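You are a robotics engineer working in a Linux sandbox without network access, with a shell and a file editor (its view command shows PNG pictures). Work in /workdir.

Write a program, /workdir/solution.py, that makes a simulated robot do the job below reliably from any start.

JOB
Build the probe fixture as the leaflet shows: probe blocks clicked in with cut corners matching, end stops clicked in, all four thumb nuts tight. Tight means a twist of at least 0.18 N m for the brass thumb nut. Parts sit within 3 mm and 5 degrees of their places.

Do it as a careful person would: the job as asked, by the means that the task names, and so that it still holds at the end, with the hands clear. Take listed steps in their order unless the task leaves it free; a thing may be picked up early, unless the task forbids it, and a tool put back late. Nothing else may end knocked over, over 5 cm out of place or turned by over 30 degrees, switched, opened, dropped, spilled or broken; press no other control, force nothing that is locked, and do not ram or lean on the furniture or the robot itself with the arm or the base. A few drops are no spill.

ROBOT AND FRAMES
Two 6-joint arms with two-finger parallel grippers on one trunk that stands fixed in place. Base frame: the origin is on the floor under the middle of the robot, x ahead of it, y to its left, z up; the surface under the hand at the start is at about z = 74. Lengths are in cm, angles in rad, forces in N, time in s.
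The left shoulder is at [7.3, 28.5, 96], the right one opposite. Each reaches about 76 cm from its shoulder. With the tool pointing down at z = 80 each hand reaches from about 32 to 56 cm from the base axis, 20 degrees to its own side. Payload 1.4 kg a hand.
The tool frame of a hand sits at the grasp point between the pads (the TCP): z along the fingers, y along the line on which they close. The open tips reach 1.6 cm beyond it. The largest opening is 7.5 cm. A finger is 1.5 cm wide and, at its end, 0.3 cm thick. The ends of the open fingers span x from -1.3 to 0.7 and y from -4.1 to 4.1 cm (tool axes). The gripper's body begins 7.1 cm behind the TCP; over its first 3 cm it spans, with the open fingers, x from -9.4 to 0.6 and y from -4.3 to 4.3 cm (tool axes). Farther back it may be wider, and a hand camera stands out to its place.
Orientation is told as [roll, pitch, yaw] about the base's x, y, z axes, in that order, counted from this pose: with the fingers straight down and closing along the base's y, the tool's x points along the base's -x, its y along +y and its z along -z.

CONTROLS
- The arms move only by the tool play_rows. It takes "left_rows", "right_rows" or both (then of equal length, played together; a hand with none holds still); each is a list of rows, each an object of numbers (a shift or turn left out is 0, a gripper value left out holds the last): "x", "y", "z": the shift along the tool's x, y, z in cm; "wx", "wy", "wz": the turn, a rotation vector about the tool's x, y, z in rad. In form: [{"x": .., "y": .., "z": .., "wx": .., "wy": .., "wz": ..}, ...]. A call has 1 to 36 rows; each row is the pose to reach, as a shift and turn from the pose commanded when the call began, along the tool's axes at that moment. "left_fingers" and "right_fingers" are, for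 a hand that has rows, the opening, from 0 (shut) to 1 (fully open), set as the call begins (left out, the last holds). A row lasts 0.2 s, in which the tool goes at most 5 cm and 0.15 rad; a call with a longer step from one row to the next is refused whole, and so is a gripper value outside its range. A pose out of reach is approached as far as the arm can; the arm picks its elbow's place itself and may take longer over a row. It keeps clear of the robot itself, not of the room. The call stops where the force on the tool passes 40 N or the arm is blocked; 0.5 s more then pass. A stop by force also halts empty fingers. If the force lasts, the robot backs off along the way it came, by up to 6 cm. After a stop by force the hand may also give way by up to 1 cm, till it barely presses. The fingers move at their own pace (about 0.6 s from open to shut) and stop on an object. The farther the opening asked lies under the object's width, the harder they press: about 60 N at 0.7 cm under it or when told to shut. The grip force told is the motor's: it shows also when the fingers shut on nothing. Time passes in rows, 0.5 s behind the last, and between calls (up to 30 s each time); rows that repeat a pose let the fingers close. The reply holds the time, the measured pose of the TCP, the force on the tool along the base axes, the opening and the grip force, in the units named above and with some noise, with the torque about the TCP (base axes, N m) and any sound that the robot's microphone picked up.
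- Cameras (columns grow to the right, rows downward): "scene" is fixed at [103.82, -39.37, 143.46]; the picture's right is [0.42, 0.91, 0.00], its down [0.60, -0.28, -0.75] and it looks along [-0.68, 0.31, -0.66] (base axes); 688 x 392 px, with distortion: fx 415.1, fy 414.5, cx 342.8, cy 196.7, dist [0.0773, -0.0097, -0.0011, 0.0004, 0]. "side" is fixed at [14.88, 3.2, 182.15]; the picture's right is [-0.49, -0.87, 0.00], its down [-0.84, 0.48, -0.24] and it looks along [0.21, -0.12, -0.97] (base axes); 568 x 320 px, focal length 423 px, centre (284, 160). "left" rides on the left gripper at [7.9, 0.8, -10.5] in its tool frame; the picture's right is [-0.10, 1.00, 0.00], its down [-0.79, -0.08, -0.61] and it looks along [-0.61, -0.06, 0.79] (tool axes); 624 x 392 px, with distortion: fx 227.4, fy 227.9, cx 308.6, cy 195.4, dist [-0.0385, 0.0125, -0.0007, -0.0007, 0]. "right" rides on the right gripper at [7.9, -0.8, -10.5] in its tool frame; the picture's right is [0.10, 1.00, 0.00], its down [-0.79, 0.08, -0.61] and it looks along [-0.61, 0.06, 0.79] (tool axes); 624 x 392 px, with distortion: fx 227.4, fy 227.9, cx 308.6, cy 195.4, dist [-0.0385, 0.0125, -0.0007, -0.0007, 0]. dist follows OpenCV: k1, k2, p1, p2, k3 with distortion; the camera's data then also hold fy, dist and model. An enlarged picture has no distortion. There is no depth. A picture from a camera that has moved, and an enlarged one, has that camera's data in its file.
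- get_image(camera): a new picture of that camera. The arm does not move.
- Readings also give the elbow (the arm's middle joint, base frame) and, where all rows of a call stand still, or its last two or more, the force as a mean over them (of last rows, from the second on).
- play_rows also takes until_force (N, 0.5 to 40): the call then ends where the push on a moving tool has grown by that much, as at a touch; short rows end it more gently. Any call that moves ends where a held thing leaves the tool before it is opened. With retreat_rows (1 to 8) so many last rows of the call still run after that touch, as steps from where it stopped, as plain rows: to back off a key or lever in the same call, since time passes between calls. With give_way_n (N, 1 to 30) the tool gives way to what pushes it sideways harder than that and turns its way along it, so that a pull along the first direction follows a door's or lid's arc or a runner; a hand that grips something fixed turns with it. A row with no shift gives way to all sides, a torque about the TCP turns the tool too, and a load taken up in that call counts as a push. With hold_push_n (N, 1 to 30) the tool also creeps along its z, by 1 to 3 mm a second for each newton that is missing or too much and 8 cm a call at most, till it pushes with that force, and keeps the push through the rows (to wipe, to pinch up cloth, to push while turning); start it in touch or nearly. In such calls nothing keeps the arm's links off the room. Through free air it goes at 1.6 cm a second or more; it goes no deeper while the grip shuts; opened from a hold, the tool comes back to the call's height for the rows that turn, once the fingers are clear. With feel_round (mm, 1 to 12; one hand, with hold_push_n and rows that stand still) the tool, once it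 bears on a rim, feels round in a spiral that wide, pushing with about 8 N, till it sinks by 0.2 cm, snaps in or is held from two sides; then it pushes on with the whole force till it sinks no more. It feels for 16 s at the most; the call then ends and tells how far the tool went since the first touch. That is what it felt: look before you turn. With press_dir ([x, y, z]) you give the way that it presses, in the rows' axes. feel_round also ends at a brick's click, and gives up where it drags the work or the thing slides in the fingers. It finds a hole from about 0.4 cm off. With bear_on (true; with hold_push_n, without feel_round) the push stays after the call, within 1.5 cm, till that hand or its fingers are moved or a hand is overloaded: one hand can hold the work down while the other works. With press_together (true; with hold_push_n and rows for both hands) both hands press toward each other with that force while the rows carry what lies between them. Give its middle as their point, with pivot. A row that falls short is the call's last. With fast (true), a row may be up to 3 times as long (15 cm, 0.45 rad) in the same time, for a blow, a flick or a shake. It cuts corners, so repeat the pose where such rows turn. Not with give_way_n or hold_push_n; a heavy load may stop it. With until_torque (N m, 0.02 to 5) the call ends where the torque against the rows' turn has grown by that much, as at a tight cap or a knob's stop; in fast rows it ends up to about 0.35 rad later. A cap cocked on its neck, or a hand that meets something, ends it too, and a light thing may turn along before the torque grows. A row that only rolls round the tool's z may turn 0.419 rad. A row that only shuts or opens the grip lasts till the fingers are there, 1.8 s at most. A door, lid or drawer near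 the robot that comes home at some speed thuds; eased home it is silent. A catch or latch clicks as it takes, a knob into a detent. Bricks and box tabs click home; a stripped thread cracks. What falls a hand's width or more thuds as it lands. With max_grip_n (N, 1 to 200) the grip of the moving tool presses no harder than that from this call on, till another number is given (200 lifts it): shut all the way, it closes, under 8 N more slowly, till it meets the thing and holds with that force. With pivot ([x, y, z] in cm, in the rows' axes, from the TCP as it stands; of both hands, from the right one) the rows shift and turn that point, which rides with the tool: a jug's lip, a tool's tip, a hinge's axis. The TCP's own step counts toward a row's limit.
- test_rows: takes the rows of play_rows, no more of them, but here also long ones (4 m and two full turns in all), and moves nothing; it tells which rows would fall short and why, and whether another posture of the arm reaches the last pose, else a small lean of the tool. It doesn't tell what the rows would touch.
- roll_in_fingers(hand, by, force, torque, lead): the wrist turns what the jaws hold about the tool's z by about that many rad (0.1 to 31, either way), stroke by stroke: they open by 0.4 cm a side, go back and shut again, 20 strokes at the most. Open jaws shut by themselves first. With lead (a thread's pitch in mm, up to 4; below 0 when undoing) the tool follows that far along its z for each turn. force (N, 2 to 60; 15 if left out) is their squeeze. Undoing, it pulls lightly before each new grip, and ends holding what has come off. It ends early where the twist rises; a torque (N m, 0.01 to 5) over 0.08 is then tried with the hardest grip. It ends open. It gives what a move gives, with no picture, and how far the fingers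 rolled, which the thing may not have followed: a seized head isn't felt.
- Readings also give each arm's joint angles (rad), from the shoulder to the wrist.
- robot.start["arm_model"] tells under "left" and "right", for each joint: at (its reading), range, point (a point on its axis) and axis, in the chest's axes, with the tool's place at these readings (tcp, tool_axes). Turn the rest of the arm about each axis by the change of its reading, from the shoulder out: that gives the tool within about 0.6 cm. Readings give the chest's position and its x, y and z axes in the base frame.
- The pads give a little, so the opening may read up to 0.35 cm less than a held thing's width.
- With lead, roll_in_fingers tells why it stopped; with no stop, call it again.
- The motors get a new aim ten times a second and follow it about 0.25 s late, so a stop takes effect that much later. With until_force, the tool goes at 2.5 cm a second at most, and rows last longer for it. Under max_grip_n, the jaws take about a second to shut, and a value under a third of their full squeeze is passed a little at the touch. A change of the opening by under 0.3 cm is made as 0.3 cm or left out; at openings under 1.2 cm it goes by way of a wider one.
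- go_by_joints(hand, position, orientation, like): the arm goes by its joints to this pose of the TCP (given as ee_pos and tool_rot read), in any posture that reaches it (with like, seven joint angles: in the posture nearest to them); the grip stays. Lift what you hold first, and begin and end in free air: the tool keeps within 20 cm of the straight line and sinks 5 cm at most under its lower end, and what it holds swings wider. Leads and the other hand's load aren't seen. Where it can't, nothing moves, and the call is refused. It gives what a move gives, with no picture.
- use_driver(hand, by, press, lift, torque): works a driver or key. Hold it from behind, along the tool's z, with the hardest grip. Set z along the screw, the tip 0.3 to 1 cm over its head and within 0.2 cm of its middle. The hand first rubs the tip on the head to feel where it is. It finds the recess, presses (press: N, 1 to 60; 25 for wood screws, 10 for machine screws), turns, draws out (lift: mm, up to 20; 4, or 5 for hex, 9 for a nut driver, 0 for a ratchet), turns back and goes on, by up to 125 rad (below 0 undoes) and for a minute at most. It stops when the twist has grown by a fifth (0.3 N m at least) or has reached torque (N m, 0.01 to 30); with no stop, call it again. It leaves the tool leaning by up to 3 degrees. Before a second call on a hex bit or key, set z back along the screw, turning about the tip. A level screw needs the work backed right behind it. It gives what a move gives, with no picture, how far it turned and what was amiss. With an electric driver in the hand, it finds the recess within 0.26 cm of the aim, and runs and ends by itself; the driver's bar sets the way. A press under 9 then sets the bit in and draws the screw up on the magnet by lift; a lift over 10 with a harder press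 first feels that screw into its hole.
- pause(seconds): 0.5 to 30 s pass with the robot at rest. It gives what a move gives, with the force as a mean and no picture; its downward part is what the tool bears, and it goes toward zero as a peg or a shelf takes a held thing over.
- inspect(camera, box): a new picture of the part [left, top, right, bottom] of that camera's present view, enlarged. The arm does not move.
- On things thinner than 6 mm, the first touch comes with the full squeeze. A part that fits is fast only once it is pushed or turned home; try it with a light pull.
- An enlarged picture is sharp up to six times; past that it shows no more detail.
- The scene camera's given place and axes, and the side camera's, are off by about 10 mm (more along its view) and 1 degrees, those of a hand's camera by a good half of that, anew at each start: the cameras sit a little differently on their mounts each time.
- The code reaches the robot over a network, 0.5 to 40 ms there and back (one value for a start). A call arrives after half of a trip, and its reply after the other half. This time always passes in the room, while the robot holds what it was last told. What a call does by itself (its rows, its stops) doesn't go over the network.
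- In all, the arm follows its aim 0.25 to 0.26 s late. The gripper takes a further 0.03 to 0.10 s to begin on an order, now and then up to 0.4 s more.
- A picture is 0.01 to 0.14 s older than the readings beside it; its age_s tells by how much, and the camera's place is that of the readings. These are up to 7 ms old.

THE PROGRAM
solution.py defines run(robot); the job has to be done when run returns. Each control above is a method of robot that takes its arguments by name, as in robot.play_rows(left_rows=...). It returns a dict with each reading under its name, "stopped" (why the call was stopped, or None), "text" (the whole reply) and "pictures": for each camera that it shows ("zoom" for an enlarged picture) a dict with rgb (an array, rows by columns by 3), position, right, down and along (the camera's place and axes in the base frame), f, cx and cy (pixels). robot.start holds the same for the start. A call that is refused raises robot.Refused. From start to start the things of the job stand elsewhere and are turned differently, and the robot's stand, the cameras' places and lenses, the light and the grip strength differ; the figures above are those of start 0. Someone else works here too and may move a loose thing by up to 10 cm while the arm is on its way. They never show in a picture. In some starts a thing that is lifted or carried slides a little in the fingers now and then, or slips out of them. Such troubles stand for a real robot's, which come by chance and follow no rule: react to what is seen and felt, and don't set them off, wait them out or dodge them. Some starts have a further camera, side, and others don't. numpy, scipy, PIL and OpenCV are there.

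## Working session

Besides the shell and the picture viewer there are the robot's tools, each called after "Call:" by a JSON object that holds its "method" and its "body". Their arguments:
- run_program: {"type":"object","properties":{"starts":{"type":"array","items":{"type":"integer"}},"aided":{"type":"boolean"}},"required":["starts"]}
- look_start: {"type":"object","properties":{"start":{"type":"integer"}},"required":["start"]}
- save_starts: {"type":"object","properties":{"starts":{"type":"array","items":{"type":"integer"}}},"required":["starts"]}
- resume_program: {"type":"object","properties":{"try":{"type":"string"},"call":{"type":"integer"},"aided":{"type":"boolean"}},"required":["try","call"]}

Start 0 reads:
t: 0.0
left_ee_pos: [27.33, 0.55, 96.14]
left_tool_rot: [0.0, -0.004, -0.004]
left_force: [-0.6, 0.1, 0.1]
left_wrist_torque: [-0.01, -0.01, -0.03]
left_gripper_width: 7.49
left_gripper_force: 0.0
left_joint angles: [0.855, 0.466, 0.0, 1.319, 1.353, 1.574, 0.85]
left_elbow: [15.1, 19.52, 119.6]
right_ee_pos: [27.31, -28.48, 100.52]
right_tool_rot: [0.005, -0.001, 0.0]
right_force: [0.1, 0.3, 0.3]
right_wrist_torque: [-0.03, 0.0, 0.02]
right_gripper_width: 7.49
right_gripper_force: 0.1
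right_joint angles: [0.056, -0.054, 0.0, 1.777, 1.415, 1.566, 0.056]
right_elbow: [6.59, -30.01, 122.39]
chest position: [0.01, 0.0, 96.0]
chest axes: [[1.0, 0.0, 0.0], [0.0, 1.0, 0.0], [0.0, 0.0, 1.0]]
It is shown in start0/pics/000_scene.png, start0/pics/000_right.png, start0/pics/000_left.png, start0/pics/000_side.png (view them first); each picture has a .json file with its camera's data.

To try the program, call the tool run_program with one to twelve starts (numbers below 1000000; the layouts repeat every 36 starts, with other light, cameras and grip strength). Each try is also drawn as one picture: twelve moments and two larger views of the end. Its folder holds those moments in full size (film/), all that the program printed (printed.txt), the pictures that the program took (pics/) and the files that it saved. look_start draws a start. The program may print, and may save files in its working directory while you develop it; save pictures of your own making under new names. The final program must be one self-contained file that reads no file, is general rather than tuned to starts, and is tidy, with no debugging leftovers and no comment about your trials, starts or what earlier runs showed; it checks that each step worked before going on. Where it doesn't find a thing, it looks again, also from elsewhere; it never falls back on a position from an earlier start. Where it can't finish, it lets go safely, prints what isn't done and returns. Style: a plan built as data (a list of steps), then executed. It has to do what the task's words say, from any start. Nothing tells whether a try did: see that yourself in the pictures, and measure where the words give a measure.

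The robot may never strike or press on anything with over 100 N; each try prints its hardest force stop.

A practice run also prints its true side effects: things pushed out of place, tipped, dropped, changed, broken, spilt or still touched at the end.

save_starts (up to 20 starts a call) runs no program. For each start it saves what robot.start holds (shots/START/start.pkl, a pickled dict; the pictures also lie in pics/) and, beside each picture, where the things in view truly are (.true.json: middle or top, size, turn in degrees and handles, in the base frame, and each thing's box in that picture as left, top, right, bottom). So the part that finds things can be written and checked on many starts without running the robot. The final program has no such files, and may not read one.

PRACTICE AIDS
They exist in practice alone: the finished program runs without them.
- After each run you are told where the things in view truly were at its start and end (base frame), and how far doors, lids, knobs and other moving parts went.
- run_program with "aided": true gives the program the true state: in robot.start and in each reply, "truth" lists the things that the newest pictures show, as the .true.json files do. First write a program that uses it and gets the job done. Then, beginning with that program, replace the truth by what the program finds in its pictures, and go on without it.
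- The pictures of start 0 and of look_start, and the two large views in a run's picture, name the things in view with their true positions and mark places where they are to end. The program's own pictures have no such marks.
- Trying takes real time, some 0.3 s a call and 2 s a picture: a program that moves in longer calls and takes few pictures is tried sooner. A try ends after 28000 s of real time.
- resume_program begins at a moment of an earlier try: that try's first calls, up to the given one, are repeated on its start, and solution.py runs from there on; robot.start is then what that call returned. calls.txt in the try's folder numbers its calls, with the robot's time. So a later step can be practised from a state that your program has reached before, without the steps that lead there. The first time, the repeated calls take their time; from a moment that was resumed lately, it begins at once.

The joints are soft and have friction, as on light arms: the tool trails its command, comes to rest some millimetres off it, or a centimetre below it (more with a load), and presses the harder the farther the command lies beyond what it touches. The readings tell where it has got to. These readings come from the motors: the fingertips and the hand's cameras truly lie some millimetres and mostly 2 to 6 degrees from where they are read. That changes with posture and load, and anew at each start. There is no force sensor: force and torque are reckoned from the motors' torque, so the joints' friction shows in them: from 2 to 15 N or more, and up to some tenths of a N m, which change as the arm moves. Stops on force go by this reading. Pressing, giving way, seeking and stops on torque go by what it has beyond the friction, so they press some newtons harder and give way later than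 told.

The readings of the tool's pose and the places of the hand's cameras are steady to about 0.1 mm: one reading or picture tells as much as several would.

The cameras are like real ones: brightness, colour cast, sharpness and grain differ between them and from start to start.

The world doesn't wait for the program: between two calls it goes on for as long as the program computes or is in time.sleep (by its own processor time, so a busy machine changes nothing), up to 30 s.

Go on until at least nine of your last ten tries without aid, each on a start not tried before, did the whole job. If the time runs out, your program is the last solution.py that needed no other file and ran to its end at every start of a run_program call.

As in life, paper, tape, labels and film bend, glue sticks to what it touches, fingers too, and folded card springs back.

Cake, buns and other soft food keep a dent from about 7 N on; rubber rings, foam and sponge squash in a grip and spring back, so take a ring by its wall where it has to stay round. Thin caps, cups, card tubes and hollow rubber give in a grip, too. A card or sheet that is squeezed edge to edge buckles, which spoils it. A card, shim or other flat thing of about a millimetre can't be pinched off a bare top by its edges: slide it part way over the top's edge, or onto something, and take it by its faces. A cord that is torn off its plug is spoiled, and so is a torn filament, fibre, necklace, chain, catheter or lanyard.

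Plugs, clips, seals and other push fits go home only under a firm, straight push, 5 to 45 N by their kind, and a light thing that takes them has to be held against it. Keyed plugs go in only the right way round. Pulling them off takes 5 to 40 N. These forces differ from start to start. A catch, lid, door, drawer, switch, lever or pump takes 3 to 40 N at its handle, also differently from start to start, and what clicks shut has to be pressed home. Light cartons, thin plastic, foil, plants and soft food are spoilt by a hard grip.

```bash
cd /workdir; ls -laR . | head -50; cat start0/pics/*.json; nproc; free -g; python3 -V; pip list 2>/dev/null
```

```text
.:
total 16
drwxr-xr-x  4 agent agent 4096 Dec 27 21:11 .
drwxr-xr-x 22 root  root  4096 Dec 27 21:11 ..
drwxr-xr-x  2 agent agent 4096 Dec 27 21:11 pics
drwxr-xr-x  3 agent agent 4096 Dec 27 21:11 start0

./pics:
total 8
drwxr-xr-x 2 agent agent 4096 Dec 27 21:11 .
drwxr-xr-x 4 agent agent 4096 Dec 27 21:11 ..

./start0:
total 12
drwxr-xr-x 3 agent agent 4096 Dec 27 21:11 .
drwxr-xr-x 4 agent agent 4096 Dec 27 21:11 ..
drwxr-xr-x 2 agent agent 4096 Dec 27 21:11 pics

./start0/pics:
total 1344
drwxr-xr-x 2 agent agent   4096 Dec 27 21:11 .
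drwxr-xr-x 3 agent agent   4096 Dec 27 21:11 ..
-rw-r--r-- 1 agent agent    276 Jan  1  1970 000_left.json
-rw-r--r-- 1 agent agent 326034 Jan  1  1970 000_left.png
-rw-r--r-- 1 agent agent    276 Jan  1  1970 000_right.json
-rw-r--r-- 1 agent agent 313008 Jan  1  1970 000_right.png
-rw-r--r-- 1 agent agent    274 Jan  1  1970 000_scene.json
-rw-r--r-- 1 agent agent 424108 Jan  1  1970 000_scene.png
-rw-r--r-- 1 agent agent    195 Jan  1  1970 000_side.json
-rw-r--r-- 1 agent agent 280778 Jan  1  1970 000_side.png
{"position": [19.32, 1.37, 106.64], "right": [0.1015, 0.9948, 0.0012], "down": [0.7845, -0.0808, 0.6149], "along": [0.6118, -0.0615, -0.7886], "f": 227.4, "cx": 308.6, "cy": 195.4, "fy": 227.9, "dist": [-0.0385, 0.0125, -0.0007, -0.0007, 0], "model": "radial", "age_s": 0.046}{"position": [19.25, -29.37, 110.94], "right": [-0.0981, 0.9952, 0.0058], "down": [0.7863, 0.074, 0.6133], "along": [0.6099, 0.0646, -0.7898], "f": 227.4, "cx": 308.6, "cy": 195.4, "fy": 227.9, "dist": [-0.0385, 0.0125, -0.0007, -0.0007, 0], "model": "radial", "age_s": 0.054}{"position": [103.82, -39.37, 143.46], "right": [0.418, 0.9085, 0.0], "down": [0.5999, -0.276, -0.7509], "along": [-0.6822, 0.3139, -0.6604], "f": 415.1, "cx": 342.8, "cy": 196.7, "fy": 414.5, "dist": [0.0773, -0.0097, -0.0011, 0.0004, 0], "model": "radial", "age_s": 0.039}{"position": [14.88, 3.2, 182.15], "right": [-0.4944, -0.8693, 0.0], "down": [-0.8431, 0.4795, -0.2436], "along": [0.2118, -0.1204, -0.9699], "f": 423.1, "cx": 284.0, "cy": 160.0, "age_s": 0.067}2
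               total        used        free      shared  buff/cache   available
Mem:               3           0           3           0           0           3
Swap:              0           0           0
Python 3.13.15
```

View /workdir/start0/pics/000_scene.png

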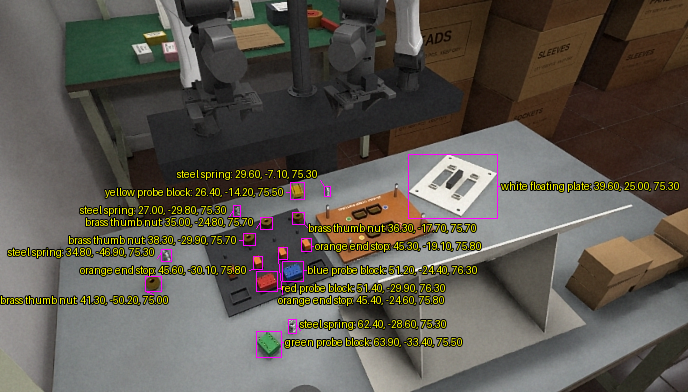

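View /workdir/start0/pics/000_right.png

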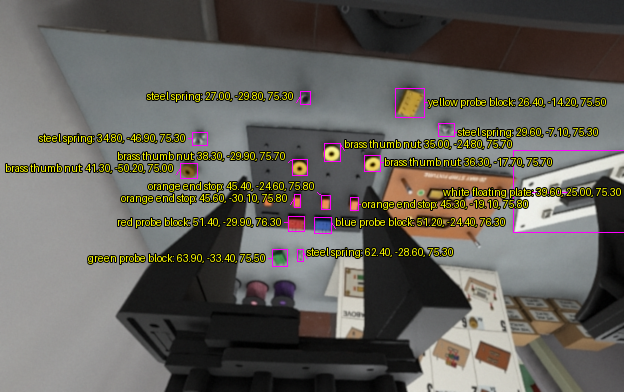

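View /workdir/start0/pics/000_left.png

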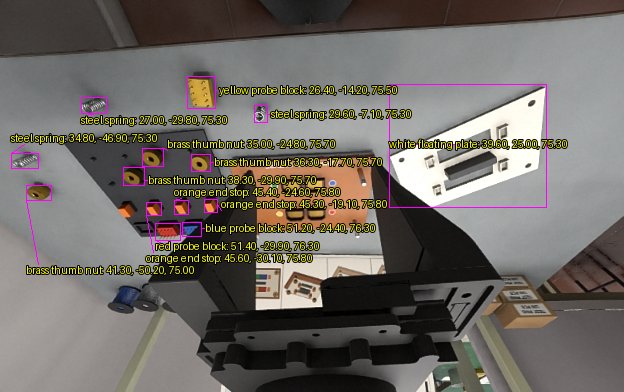

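View /workdir/start0/pics/000_side.png

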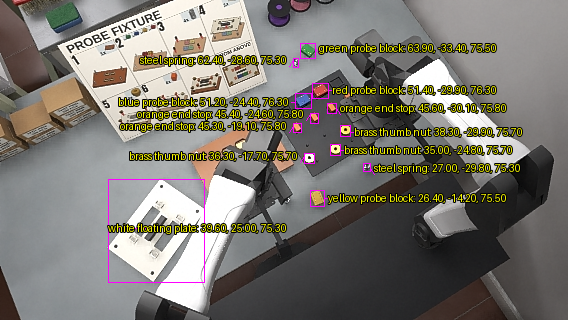

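Call:
{"method": "save_starts", "body": {"starts": [0,1,2,3,4,5,6,7,8,9,10,11,12,13,14,15,16,17,18,19]}}

```text
shots/0: start.pkl, pics/000_scene.true.json, pics/000_right.true.json, pics/000_left.true.json, pics/000_side.true.json
shots/1: start.pkl, pics/000_scene.true.json, pics/000_right.true.json, pics/000_left.true.json, pics/000_side.true.json
shots/2: start.pkl, pics/000_scene.true.json, pics/000_right.true.json, pics/000_left.true.json, pics/000_side.true.json
shots/3: start.pkl, pics/000_scene.true.json, pics/000_right.true.json, pics/000_left.true.json, pics/000_side.true.json
shots/4: start.pkl, pics/000_scene.true.json, pics/000_right.true.json, pics/000_left.true.json, pics/000_side.true.json
shots/5: start.pkl, pics/000_scene.true.json, pics/000_right.true.json, pics/000_left.true.json, pics/000_side.true.json
shots/6: start.pkl, pics/000_scene.true.json, pics/000_right.true.json, pics/000_left.true.json, pics/000_side.true.json
shots/7: start.pkl, pics/000_scene.true.json, pics/000_right.true.json, pics/000_left.true.json, pics/000_side.true.json
shots/8: start.pkl, pics/000_scene.true.json, pics/000_right.true.json, pics/000_left.true.json, pics/000_side.true.json
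shots/9: start.pkl, pics/000_scene.true.json, pics/000_right.true.json, pics/000_left.true.json, pics/000_side.true.json
shots/10: start.pkl, pics/000_scene.true.json, pics/000_right.true.json, pics/000_left.true.json, pics/000_side.true.json
shots/11: start.pkl, pics/000_scene.true.json, pics/000_right.true.json, pics/000_left.true.json, pics/000_side.true.json
shots/12: start.pkl, pics/000_scene.true.json, pics/000_right.true.json, pics/000_left.true.json, pics/000_side.true.json
shots/13: start.pkl, pics/000_scene.true.json, pics/000_right.true.json, pics/000_left.true.json, pics/000_side.true.json
shots/14: start.pkl, pics/000_scene.true.json, pics/000_right.true.json, pics/000_left.true.json, pics/000_side.true.json
shots/15: start.pkl, pics/000_scene.true.json, pics/000_right.true.json, pics/000_left.true.json, pics/000_side.true.json
shots/16: start.pkl, pics/000_scene.true.json, pics/000_right.true.json, pics/000_left.true.json, pics/000_side.true.json
shots/17: start.pkl, pics/000_scene.true.json, pics/000_right.true.json, pics/000_left.true.json, pics/000_side.true.json
shots/18: start.pkl, pics/000_scene.true.json, pics/000_right.true.json, pics/000_left.true.json, pics/000_side.true.json
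shots/19: start.pkl, pics/000_scene.true.json, pics/000_right.true.json, pics/000_left.true.json, pics/000_side.true.json
```

Call:
{"method": "look_start", "body": {"start": 1}}

```text
t: 0.0
left_ee_pos: [26.86, 5.29, 96.12]
left_tool_rot: [-0.002, -0.005, -0.002]
left_force: [-0.2, 0.3, -0.8]
left_wrist_torque: [0.0, 0.0, 0.01]
left_gripper_width: 7.51
left_gripper_force: 0.1
left_joint angles: [0.777, 0.309, 0.0, 1.541, 1.288, 1.574, 0.775]
left_elbow: [13.19, 23.01, 121.1]
right_ee_pos: [29.35, -26.39, 100.88]
right_tool_rot: [0.007, -0.002, 0.0]
right_force: [0.1, -0.6, -0.2]
right_wrist_torque: [-0.04, 0.0, 0.01]
right_gripper_width: 7.51
right_gripper_force: 0.0
right_joint angles: [0.126, 0.031, 0.0, 1.681, 1.428, 1.566, 0.126]
right_elbow: [8.8, -29.6, 122.41]
chest position: [0.01, 0.0, 96.0]
chest axes: [[1.0, 0.0, 0.0], [0.0, 1.0, 0.0], [0.0, 0.0, 1.0]]
pictures: runs/002_start1/pics/000_scene.png, runs/002_start1/pics/000_right.png, runs/002_start1/pics/000_left.png, runs/002_start1/pics/000_side.png
```

```bash
cd /workdir; ls -R shots/0; cat shots/0/pics/000_scene.true.json; python3 -c "
import pickle
d=pickle.load(open('shots/0/start.pkl','rb'))
for k,v in d.items():
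    if k=='pictures':
        for c,p in v.items(): print(c,{a:(b if a!='rgb' else b.shape) for a,b in p.items()})
    else: print(k,repr(v))
"; python3 -c "import numpy,scipy,cv2,PIL;print(numpy.__version__,scipy.__version__,cv2.__version__,PIL.__version__)"; python3 -c "import matplotlib"; python3 -c "import torch"; python3 -c "import mujoco"; which gcc g++
```

```text
shots/0:
pics
start.pkl

shots/0/pics:
000_left.json
000_left.png
000_left.true.json
000_right.json
000_right.png
000_right.true.json
000_scene.json
000_scene.png
000_scene.true.json
000_side.json
000_side.png
000_side.true.json
{"time_s": 0.0, "things": [{"name": "white floating plate", "centre": [39.6, 25.0, 75.3], "size": [21.4, 14.6, 2.6], "yaw": -63.0, "tilt": 0, "foot_top_z": [74.0, 76.6], "box": [408, 154, 497, 218]}, {"name": "steel spring", "centre": [62.4, -28.6, 75.3], "size": [1.4, 1.4, 2.6], "yaw": -47.0, "tilt": 0, "foot_top_z": [74.0, 76.6], "box": [288, 319, 296, 333]}, {"name": "steel spring", "centre": [34.8, -46.9, 75.3], "size": [1.4, 1.4, 2.6], "yaw": -90.0, "tilt": 0, "foot_top_z": [74.0, 76.6], "box": [161, 249, 171, 261]}, {"name": "steel spring", "centre": [27.0, -29.8, 75.3], "size": [1.4, 1.4, 2.6], "yaw": -58.0, "tilt": 0, "foot_top_z": [74.0, 76.6], "box": [233, 205, 240, 216]}, {"name": "steel spring", "centre": [29.6, -7.1, 75.3], "size": [1.4, 1.4, 2.6], "yaw": 8.0, "tilt": 0, "foot_top_z": [74.0, 76.6], "box": [324, 186, 330, 196]}, {"name": "red probe block", "centre": [51.4, -29.9, 76.3], "size": [3.4, 2.6, 3.0], "yaw": -88.0, "tilt": 0, "foot_top_z": [74.8, 77.8], "box": [256, 271, 277, 291]}, {"name": "yellow probe block", "centre": [26.4, -14.2, 75.5], "size": [3.4, 2.6, 3.0], "yaw": -8.0, "tilt": 0, "foot_top_z": [74.0, 77.0], "box": [290, 182, 304, 199]}, {"name":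 "blue probe block", "centre": [51.2, -24.4, 76.3], "size": [3.4, 2.6, 3.0], "yaw": -88.0, "tilt": 0, "foot_top_z": [74.8, 77.8], "box": [282, 261, 303, 281]}, {"name": "green probe block", "centre": [63.9, -33.4, 75.5], "size": [3.4, 2.6, 3.0], "yaw": -159.0, "tilt": 0, "foot_top_z": [74.0, 77.0], "box": [256, 331, 281, 357]}, {"name": "brass thumb nut", "centre": [36.3, -17.7, 75.7], "size": [2.6, 2.6, 2.0], "yaw": -98.0, "tilt": 0, "foot_top_z": [74.7, 76.7], "box": [292, 212, 304, 224]}, {"name": "orange end stop", "centre": [45.3, -19.1, 75.8], "size": [1.3, 2.1, 2.0], "yaw": -88.0, "tilt": 0, "foot_top_z": [74.8, 76.8], "box": [301, 238, 311, 251]}, {"name": "brass thumb nut", "centre": [35.0, -24.8, 75.7], "size": [2.6, 2.6, 2.0], "yaw": -88.0, "tilt": 0, "foot_top_z": [74.7, 76.7], "box": [260, 217, 272, 229]}, {"name": "orange end stop", "centre": [45.4, -24.6, 75.8], "size": [1.3, 2.1, 2.0], "yaw": -88.0, "tilt": 0, "foot_top_z": [74.8, 76.8], "box": [278, 247, 287, 259]}, {"name": "brass thumb nut", "centre": [38.3, -29.9, 75.7], "size": [2.6, 2.6, 2.0], "yaw": -40.0, "tilt": 0, "foot_top_z": [74.7, 76.7], "box": [243, 233, 255, 245]}, {"name": "orange end stop", "centre": [45.6, -30.1, 75.8], "size": [1.3, 2.1, 2.0], "yaw": -88.0, "tilt": 0, "foot_top_z": [74.8, 76.8], "box": [253, 256, 262, 269]}, {"name": "brass thumb nut", "centre": [41.3, -50.2, 75.0], "size": [2.6, 2.6, 2.0], "yaw": -41.0, "tilt": 0, "foot_top_z": [74.0, 76.0], "box": [145, 276, 161, 291]}]}stopped None
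text 't: 0.0\nleft_ee_pos: [27.33, 0.55, 96.14]\nleft_tool_rot: [0.0, -0.004, -0.004]\nleft_force: [-0.6, 0.1, 0.1]\nleft_wrist_torque: [-0.01, -0.01, -0.03]\nleft_gripper_width: 7.49\nleft_gripper_force: 0.0\nleft_joint angles: [0.855, 0.466, 0.0, 1.319, 1.353, 1.574, 0.85]\nleft_elbow: [15.1, 19.52, 119.6]\nright_ee_pos: [27.31, -28.48, 100.52]\nright_tool_rot: [0.005, -0.001, 0.0]\nright_force: [0.1, 0.3, 0.3]\nright_wrist_torque: [-0.03, 0.0, 0.02]\nright_gripper_width: 7.49\nright_gripper_force: 0.1\nright_joint angles: [0.056, -0.054, 0.0, 1.777, 1.415, 1.566, 0.056]\nright_elbow: [6.59, -30.01, 122.39]\nchest position: [0.01, 0.0, 96.0]\nchest axes: [[1.0, 0.0, 0.0], [0.0, 1.0, 0.0], [0.0, 0.0, 1.0]]'
t 0.0
left_ee_pos [27.33, 0.55, 96.14]
left_tool_rot [0.0, -0.004, -0.004]
left_force [-0.6, 0.1, 0.1]
left_wrist_torque [-0.01, -0.01, -0.03]
left_gripper_width 7.49
left_gripper_force 0.0
left_joint angles [0.855, 0.466, 0.0, 1.319, 1.353, 1.574, 0.85]
left_elbow [15.1, 19.52, 119.6]
right_ee_pos [27.31, -28.48, 100.52]
right_tool_rot [0.005, -0.001, 0.0]
right_force [0.1, 0.3, 0.3]
right_wrist_torque [-0.03, 0.0, 0.02]
right_gripper_width 7.49
right_gripper_force 0.1
right_joint angles [0.056, -0.054, 0.0, 1.777, 1.415, 1.566, 0.056]
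right_elbow [6.59, -30.01, 122.39]
chest position [0.01, 0.0, 96.0]
chest axes [[1.0, 0.0, 0.0], [0.0, 1.0, 0.0], [0.0, 0.0, 1.0]]
scene {'position': array([103.82, -39.37, 143.46]), 'right': array([0.418 , 0.9085, 0.    ]), 'down': array([ 0.5999, -0.276 , -0.7509]), 'along': array([-0.6822,  0.3139, -0.6604]), 'f': 415.1, 'cx': 342.8, 'cy': 196.7, 'fy': 414.5, 'dist': array([ 0.0773, -0.0097, -0.0011,  0.0004,  0.    ]), 'model': 'radial', 'age_s': 0.039, 'rgb': (392, 688, 3)}
right {'position': array([ 19.25, -29.37, 110.94]), 'right': array([-0.0981,  0.9952,  0.0058]), 'down': array([0.7863, 0.074 , 0.6133]), 'along': array([ 0.6099,  0.0646, -0.7898]), 'f': 227.4, 'cx': 308.6, 'cy': 195.4, 'fy': 227.9, 'dist': array([-0.0385,  0.0125, -0.0007, -0.0007,  0.    ]), 'model': 'radial', 'age_s': 0.054, 'rgb': (392, 624, 3)}
left {'position': array([ 19.32,   1.37, 106.64]), 'right': array([0.1015, 0.9948, 0.0012]), 'down': array([ 0.7845, -0.0808,  0.6149]), 'along': array([ 0.6118, -0.0615, -0.7886]), 'f': 227.4, 'cx': 308.6, 'cy': 195.4, 'fy': 227.9, 'dist': array([-0.0385,  0.0125, -0.0007, -0.0007,  0.    ]), 'model': 'radial', 'age_s': 0.046, 'rgb': (392, 624, 3)}
side {'position': array([ 14.88,   3.2 , 182.15]), 'right': array([-0.4944, -0.8693,  0.    ]), 'down': array([-0.8431,  0.4795, -0.2436]), 'along': array([ 0.2118, -0.1204, -0.9699]), 'f': 423.1, 'cx': 284.0, 'cy': 160.0, 'age_s': 0.067, 'rgb': (320, 568, 3)}
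arm_model {'left': {'at': [0.85469, 0.46635, 0.0, 1.31999, 1.35298, 1.57446, 0.85067], 'range': [[-2.58309, 3.01942], [-1.53589, 2.05949], [0.0, 0.0], [0.03491, 3.05433], [-1.53589, 1.53589], [0.03491, 3.10669], [-2.05949, 2.05949]], 'point': [[6.0, 30.0, -4.09], [7.31, 28.49, 0.0], [7.31, 28.49, 0.0], [15.1, 19.54, 23.58], [31.66, 0.51, 24.2], [34.26, -2.48, 16.81], [31.68, 0.5, 13.27]], 'axis': [[0.0, 0.0, -1.0], [0.7544, 0.6564, 0.0], [0.0, 0.0, 0.0], [0.7544, 0.6564, 0.0], [0.7544, 0.6564, 0.0], [0.6564, -0.7544, 0.0023], [-0.0042, -0.0007, 1.0]], 'slides': [False, False, False, False, False, False, False], 'tcp': [27.34, 0.53, 0.15], 'tool_axes': [[-1.0, 0.0041, -0.0042], [0.0041, 1.0, 0.0007], [0.0042, 0.0007, -1.0]]}, 'right': {'at': [0.05568, -0.05411, 0.0, 1.77762, 1.41599, 1.56486, 0.05515], 'range': [[-2.58309, 3.01942], [-1.53589, 2.05949], [0.0, 0.0], [0.03491, 3.05433], [-1.53589, 1.53589], [0.03491, 3.10669], [-2.05949, 2.05949]], 'point': [[6.0, -30.0, -4.09], [8.0, -29.89, 0.0], [8.0, -29.89, 0.0], [6.57, -29.97, 26.36], [31.66, -28.57, 28.56], [35.62, -28.35, 21.17], [31.68, -28.55, 17.63]], 'axis': [[0.0, 0.0, 1.0], [-0.0557, 0.9984, 0.0], [0.0, 0.0, 0.0], [-0.0557, 0.9984, 0.0], [-0.0557, 0.9984, 0.0], [-0.9984, -0.0557, -0.0021], [0.0017, 0.0061, -1.0]], 'slides': [False, False, False, False, False, False, False], 'tcp': [27.31, -28.47, 4.53], 'tool_axes': [[-1.0, -0.0006, -0.0018], [-0.0006, 1.0, 0.0061], [0.0017, 0.0061, -1.0]]}}
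2.3.5 1.16.1 4.12.0 12.3.0Traceback (most recent call last):
  File "<string>", line 1, in <module>
    import matplotlib
ModuleNotFoundError: No module named 'matplotlib'
Traceback (most recent call last):
  File "<string>", line 1, in <module>
    import torch
ModuleNotFoundError: No module named 'torch'
which: no gcc in (/usr/local/sbin:/usr/local/bin:/usr/sbin:/usr/bin:/sbin:/bin)
which: no g++ in (/usr/local/sbin:/usr/local/bin:/usr/sbin:/usr/bin:/sbin:/bin)
```

Call:
{"method": "save_starts", "body": {"starts": [20,21,22,23,24,25,26,27,28,29,30,31,32,33,34,35]}}

```text
shots/20: start.pkl, pics/000_scene.true.json, pics/000_right.true.json, pics/000_left.true.json, pics/000_side.true.json
shots/21: start.pkl, pics/000_scene.true.json, pics/000_right.true.json, pics/000_left.true.json, pics/000_side.true.json
shots/22: start.pkl, pics/000_scene.true.json, pics/000_right.true.json, pics/000_left.true.json, pics/000_side.true.json
shots/23: start.pkl, pics/000_scene.true.json, pics/000_right.true.json, pics/000_left.true.json, pics/000_side.true.json
shots/24: start.pkl, pics/000_scene.true.json, pics/000_right.true.json, pics/000_left.true.json, pics/000_side.true.json
shots/25: start.pkl, pics/000_scene.true.json, pics/000_right.true.json, pics/000_left.true.json, pics/000_side.true.json
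shots/26: start.pkl, pics/000_scene.true.json, pics/000_right.true.json, pics/000_left.true.json, pics/000_side.true.json
shots/27: start.pkl, pics/000_scene.true.json, pics/000_right.true.json, pics/000_left.true.json, pics/000_side.true.json
shots/28: start.pkl, pics/000_scene.true.json, pics/000_right.true.json, pics/000_left.true.json, pics/000_side.true.json
shots/29: start.pkl, pics/000_scene.true.json, pics/000_right.true.json, pics/000_left.true.json, pics/000_side.true.json
shots/30: start.pkl, pics/000_scene.true.json, pics/000_right.true.json, pics/000_left.true.json, pics/000_side.true.json
shots/31: start.pkl, pics/000_scene.true.json, pics/000_right.true.json, pics/000_left.true.json, pics/000_side.true.json
shots/32: start.pkl, pics/000_scene.true.json, pics/000_right.true.json, pics/000_left.true.json, pics/000_side.true.json
shots/33: start.pkl, pics/000_scene.true.json, pics/000_right.true.json, pics/000_left.true.json, pics/000_side.true.json
shots/34: start.pkl, pics/000_scene.true.json, pics/000_right.true.json, pics/000_left.true.json, pics/000_side.true.json
shots/35: start.pkl, pics/000_scene.true.json, pics/000_right.true.json, pics/000_left.true.json, pics/000_side.true.json
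```

```bash
cd /workdir; mkdir -p tmp; cat > tmp/m.py <<'E'
import pickle,numpy as np,cv2
for cam in ['scene','right']:
  for k in range(0,36,12):
    ims=[]
    for s in range(k,k+12):
        d=pickle.load(open(f'shots/{s}/start.pkl','rb'))
        im=d['pictures'][cam]['rgb'][:,:,::-1].copy()
        im=cv2.resize(im,(640,380))
        cv2.putText(im,f"{s} {'side' if 'side' in d['pictures'] else ''}",(5,20),0,0.7,(0,255,255),2)
        ims.append(im)
    cv2.imwrite(f'tmp/m_{cam}_{k}.png',np.vstack([np.hstack(ims[i:i+3]) for i in range(0,12,3)]))
E
python3 tmp/m.py
```

```text
(no output)
```

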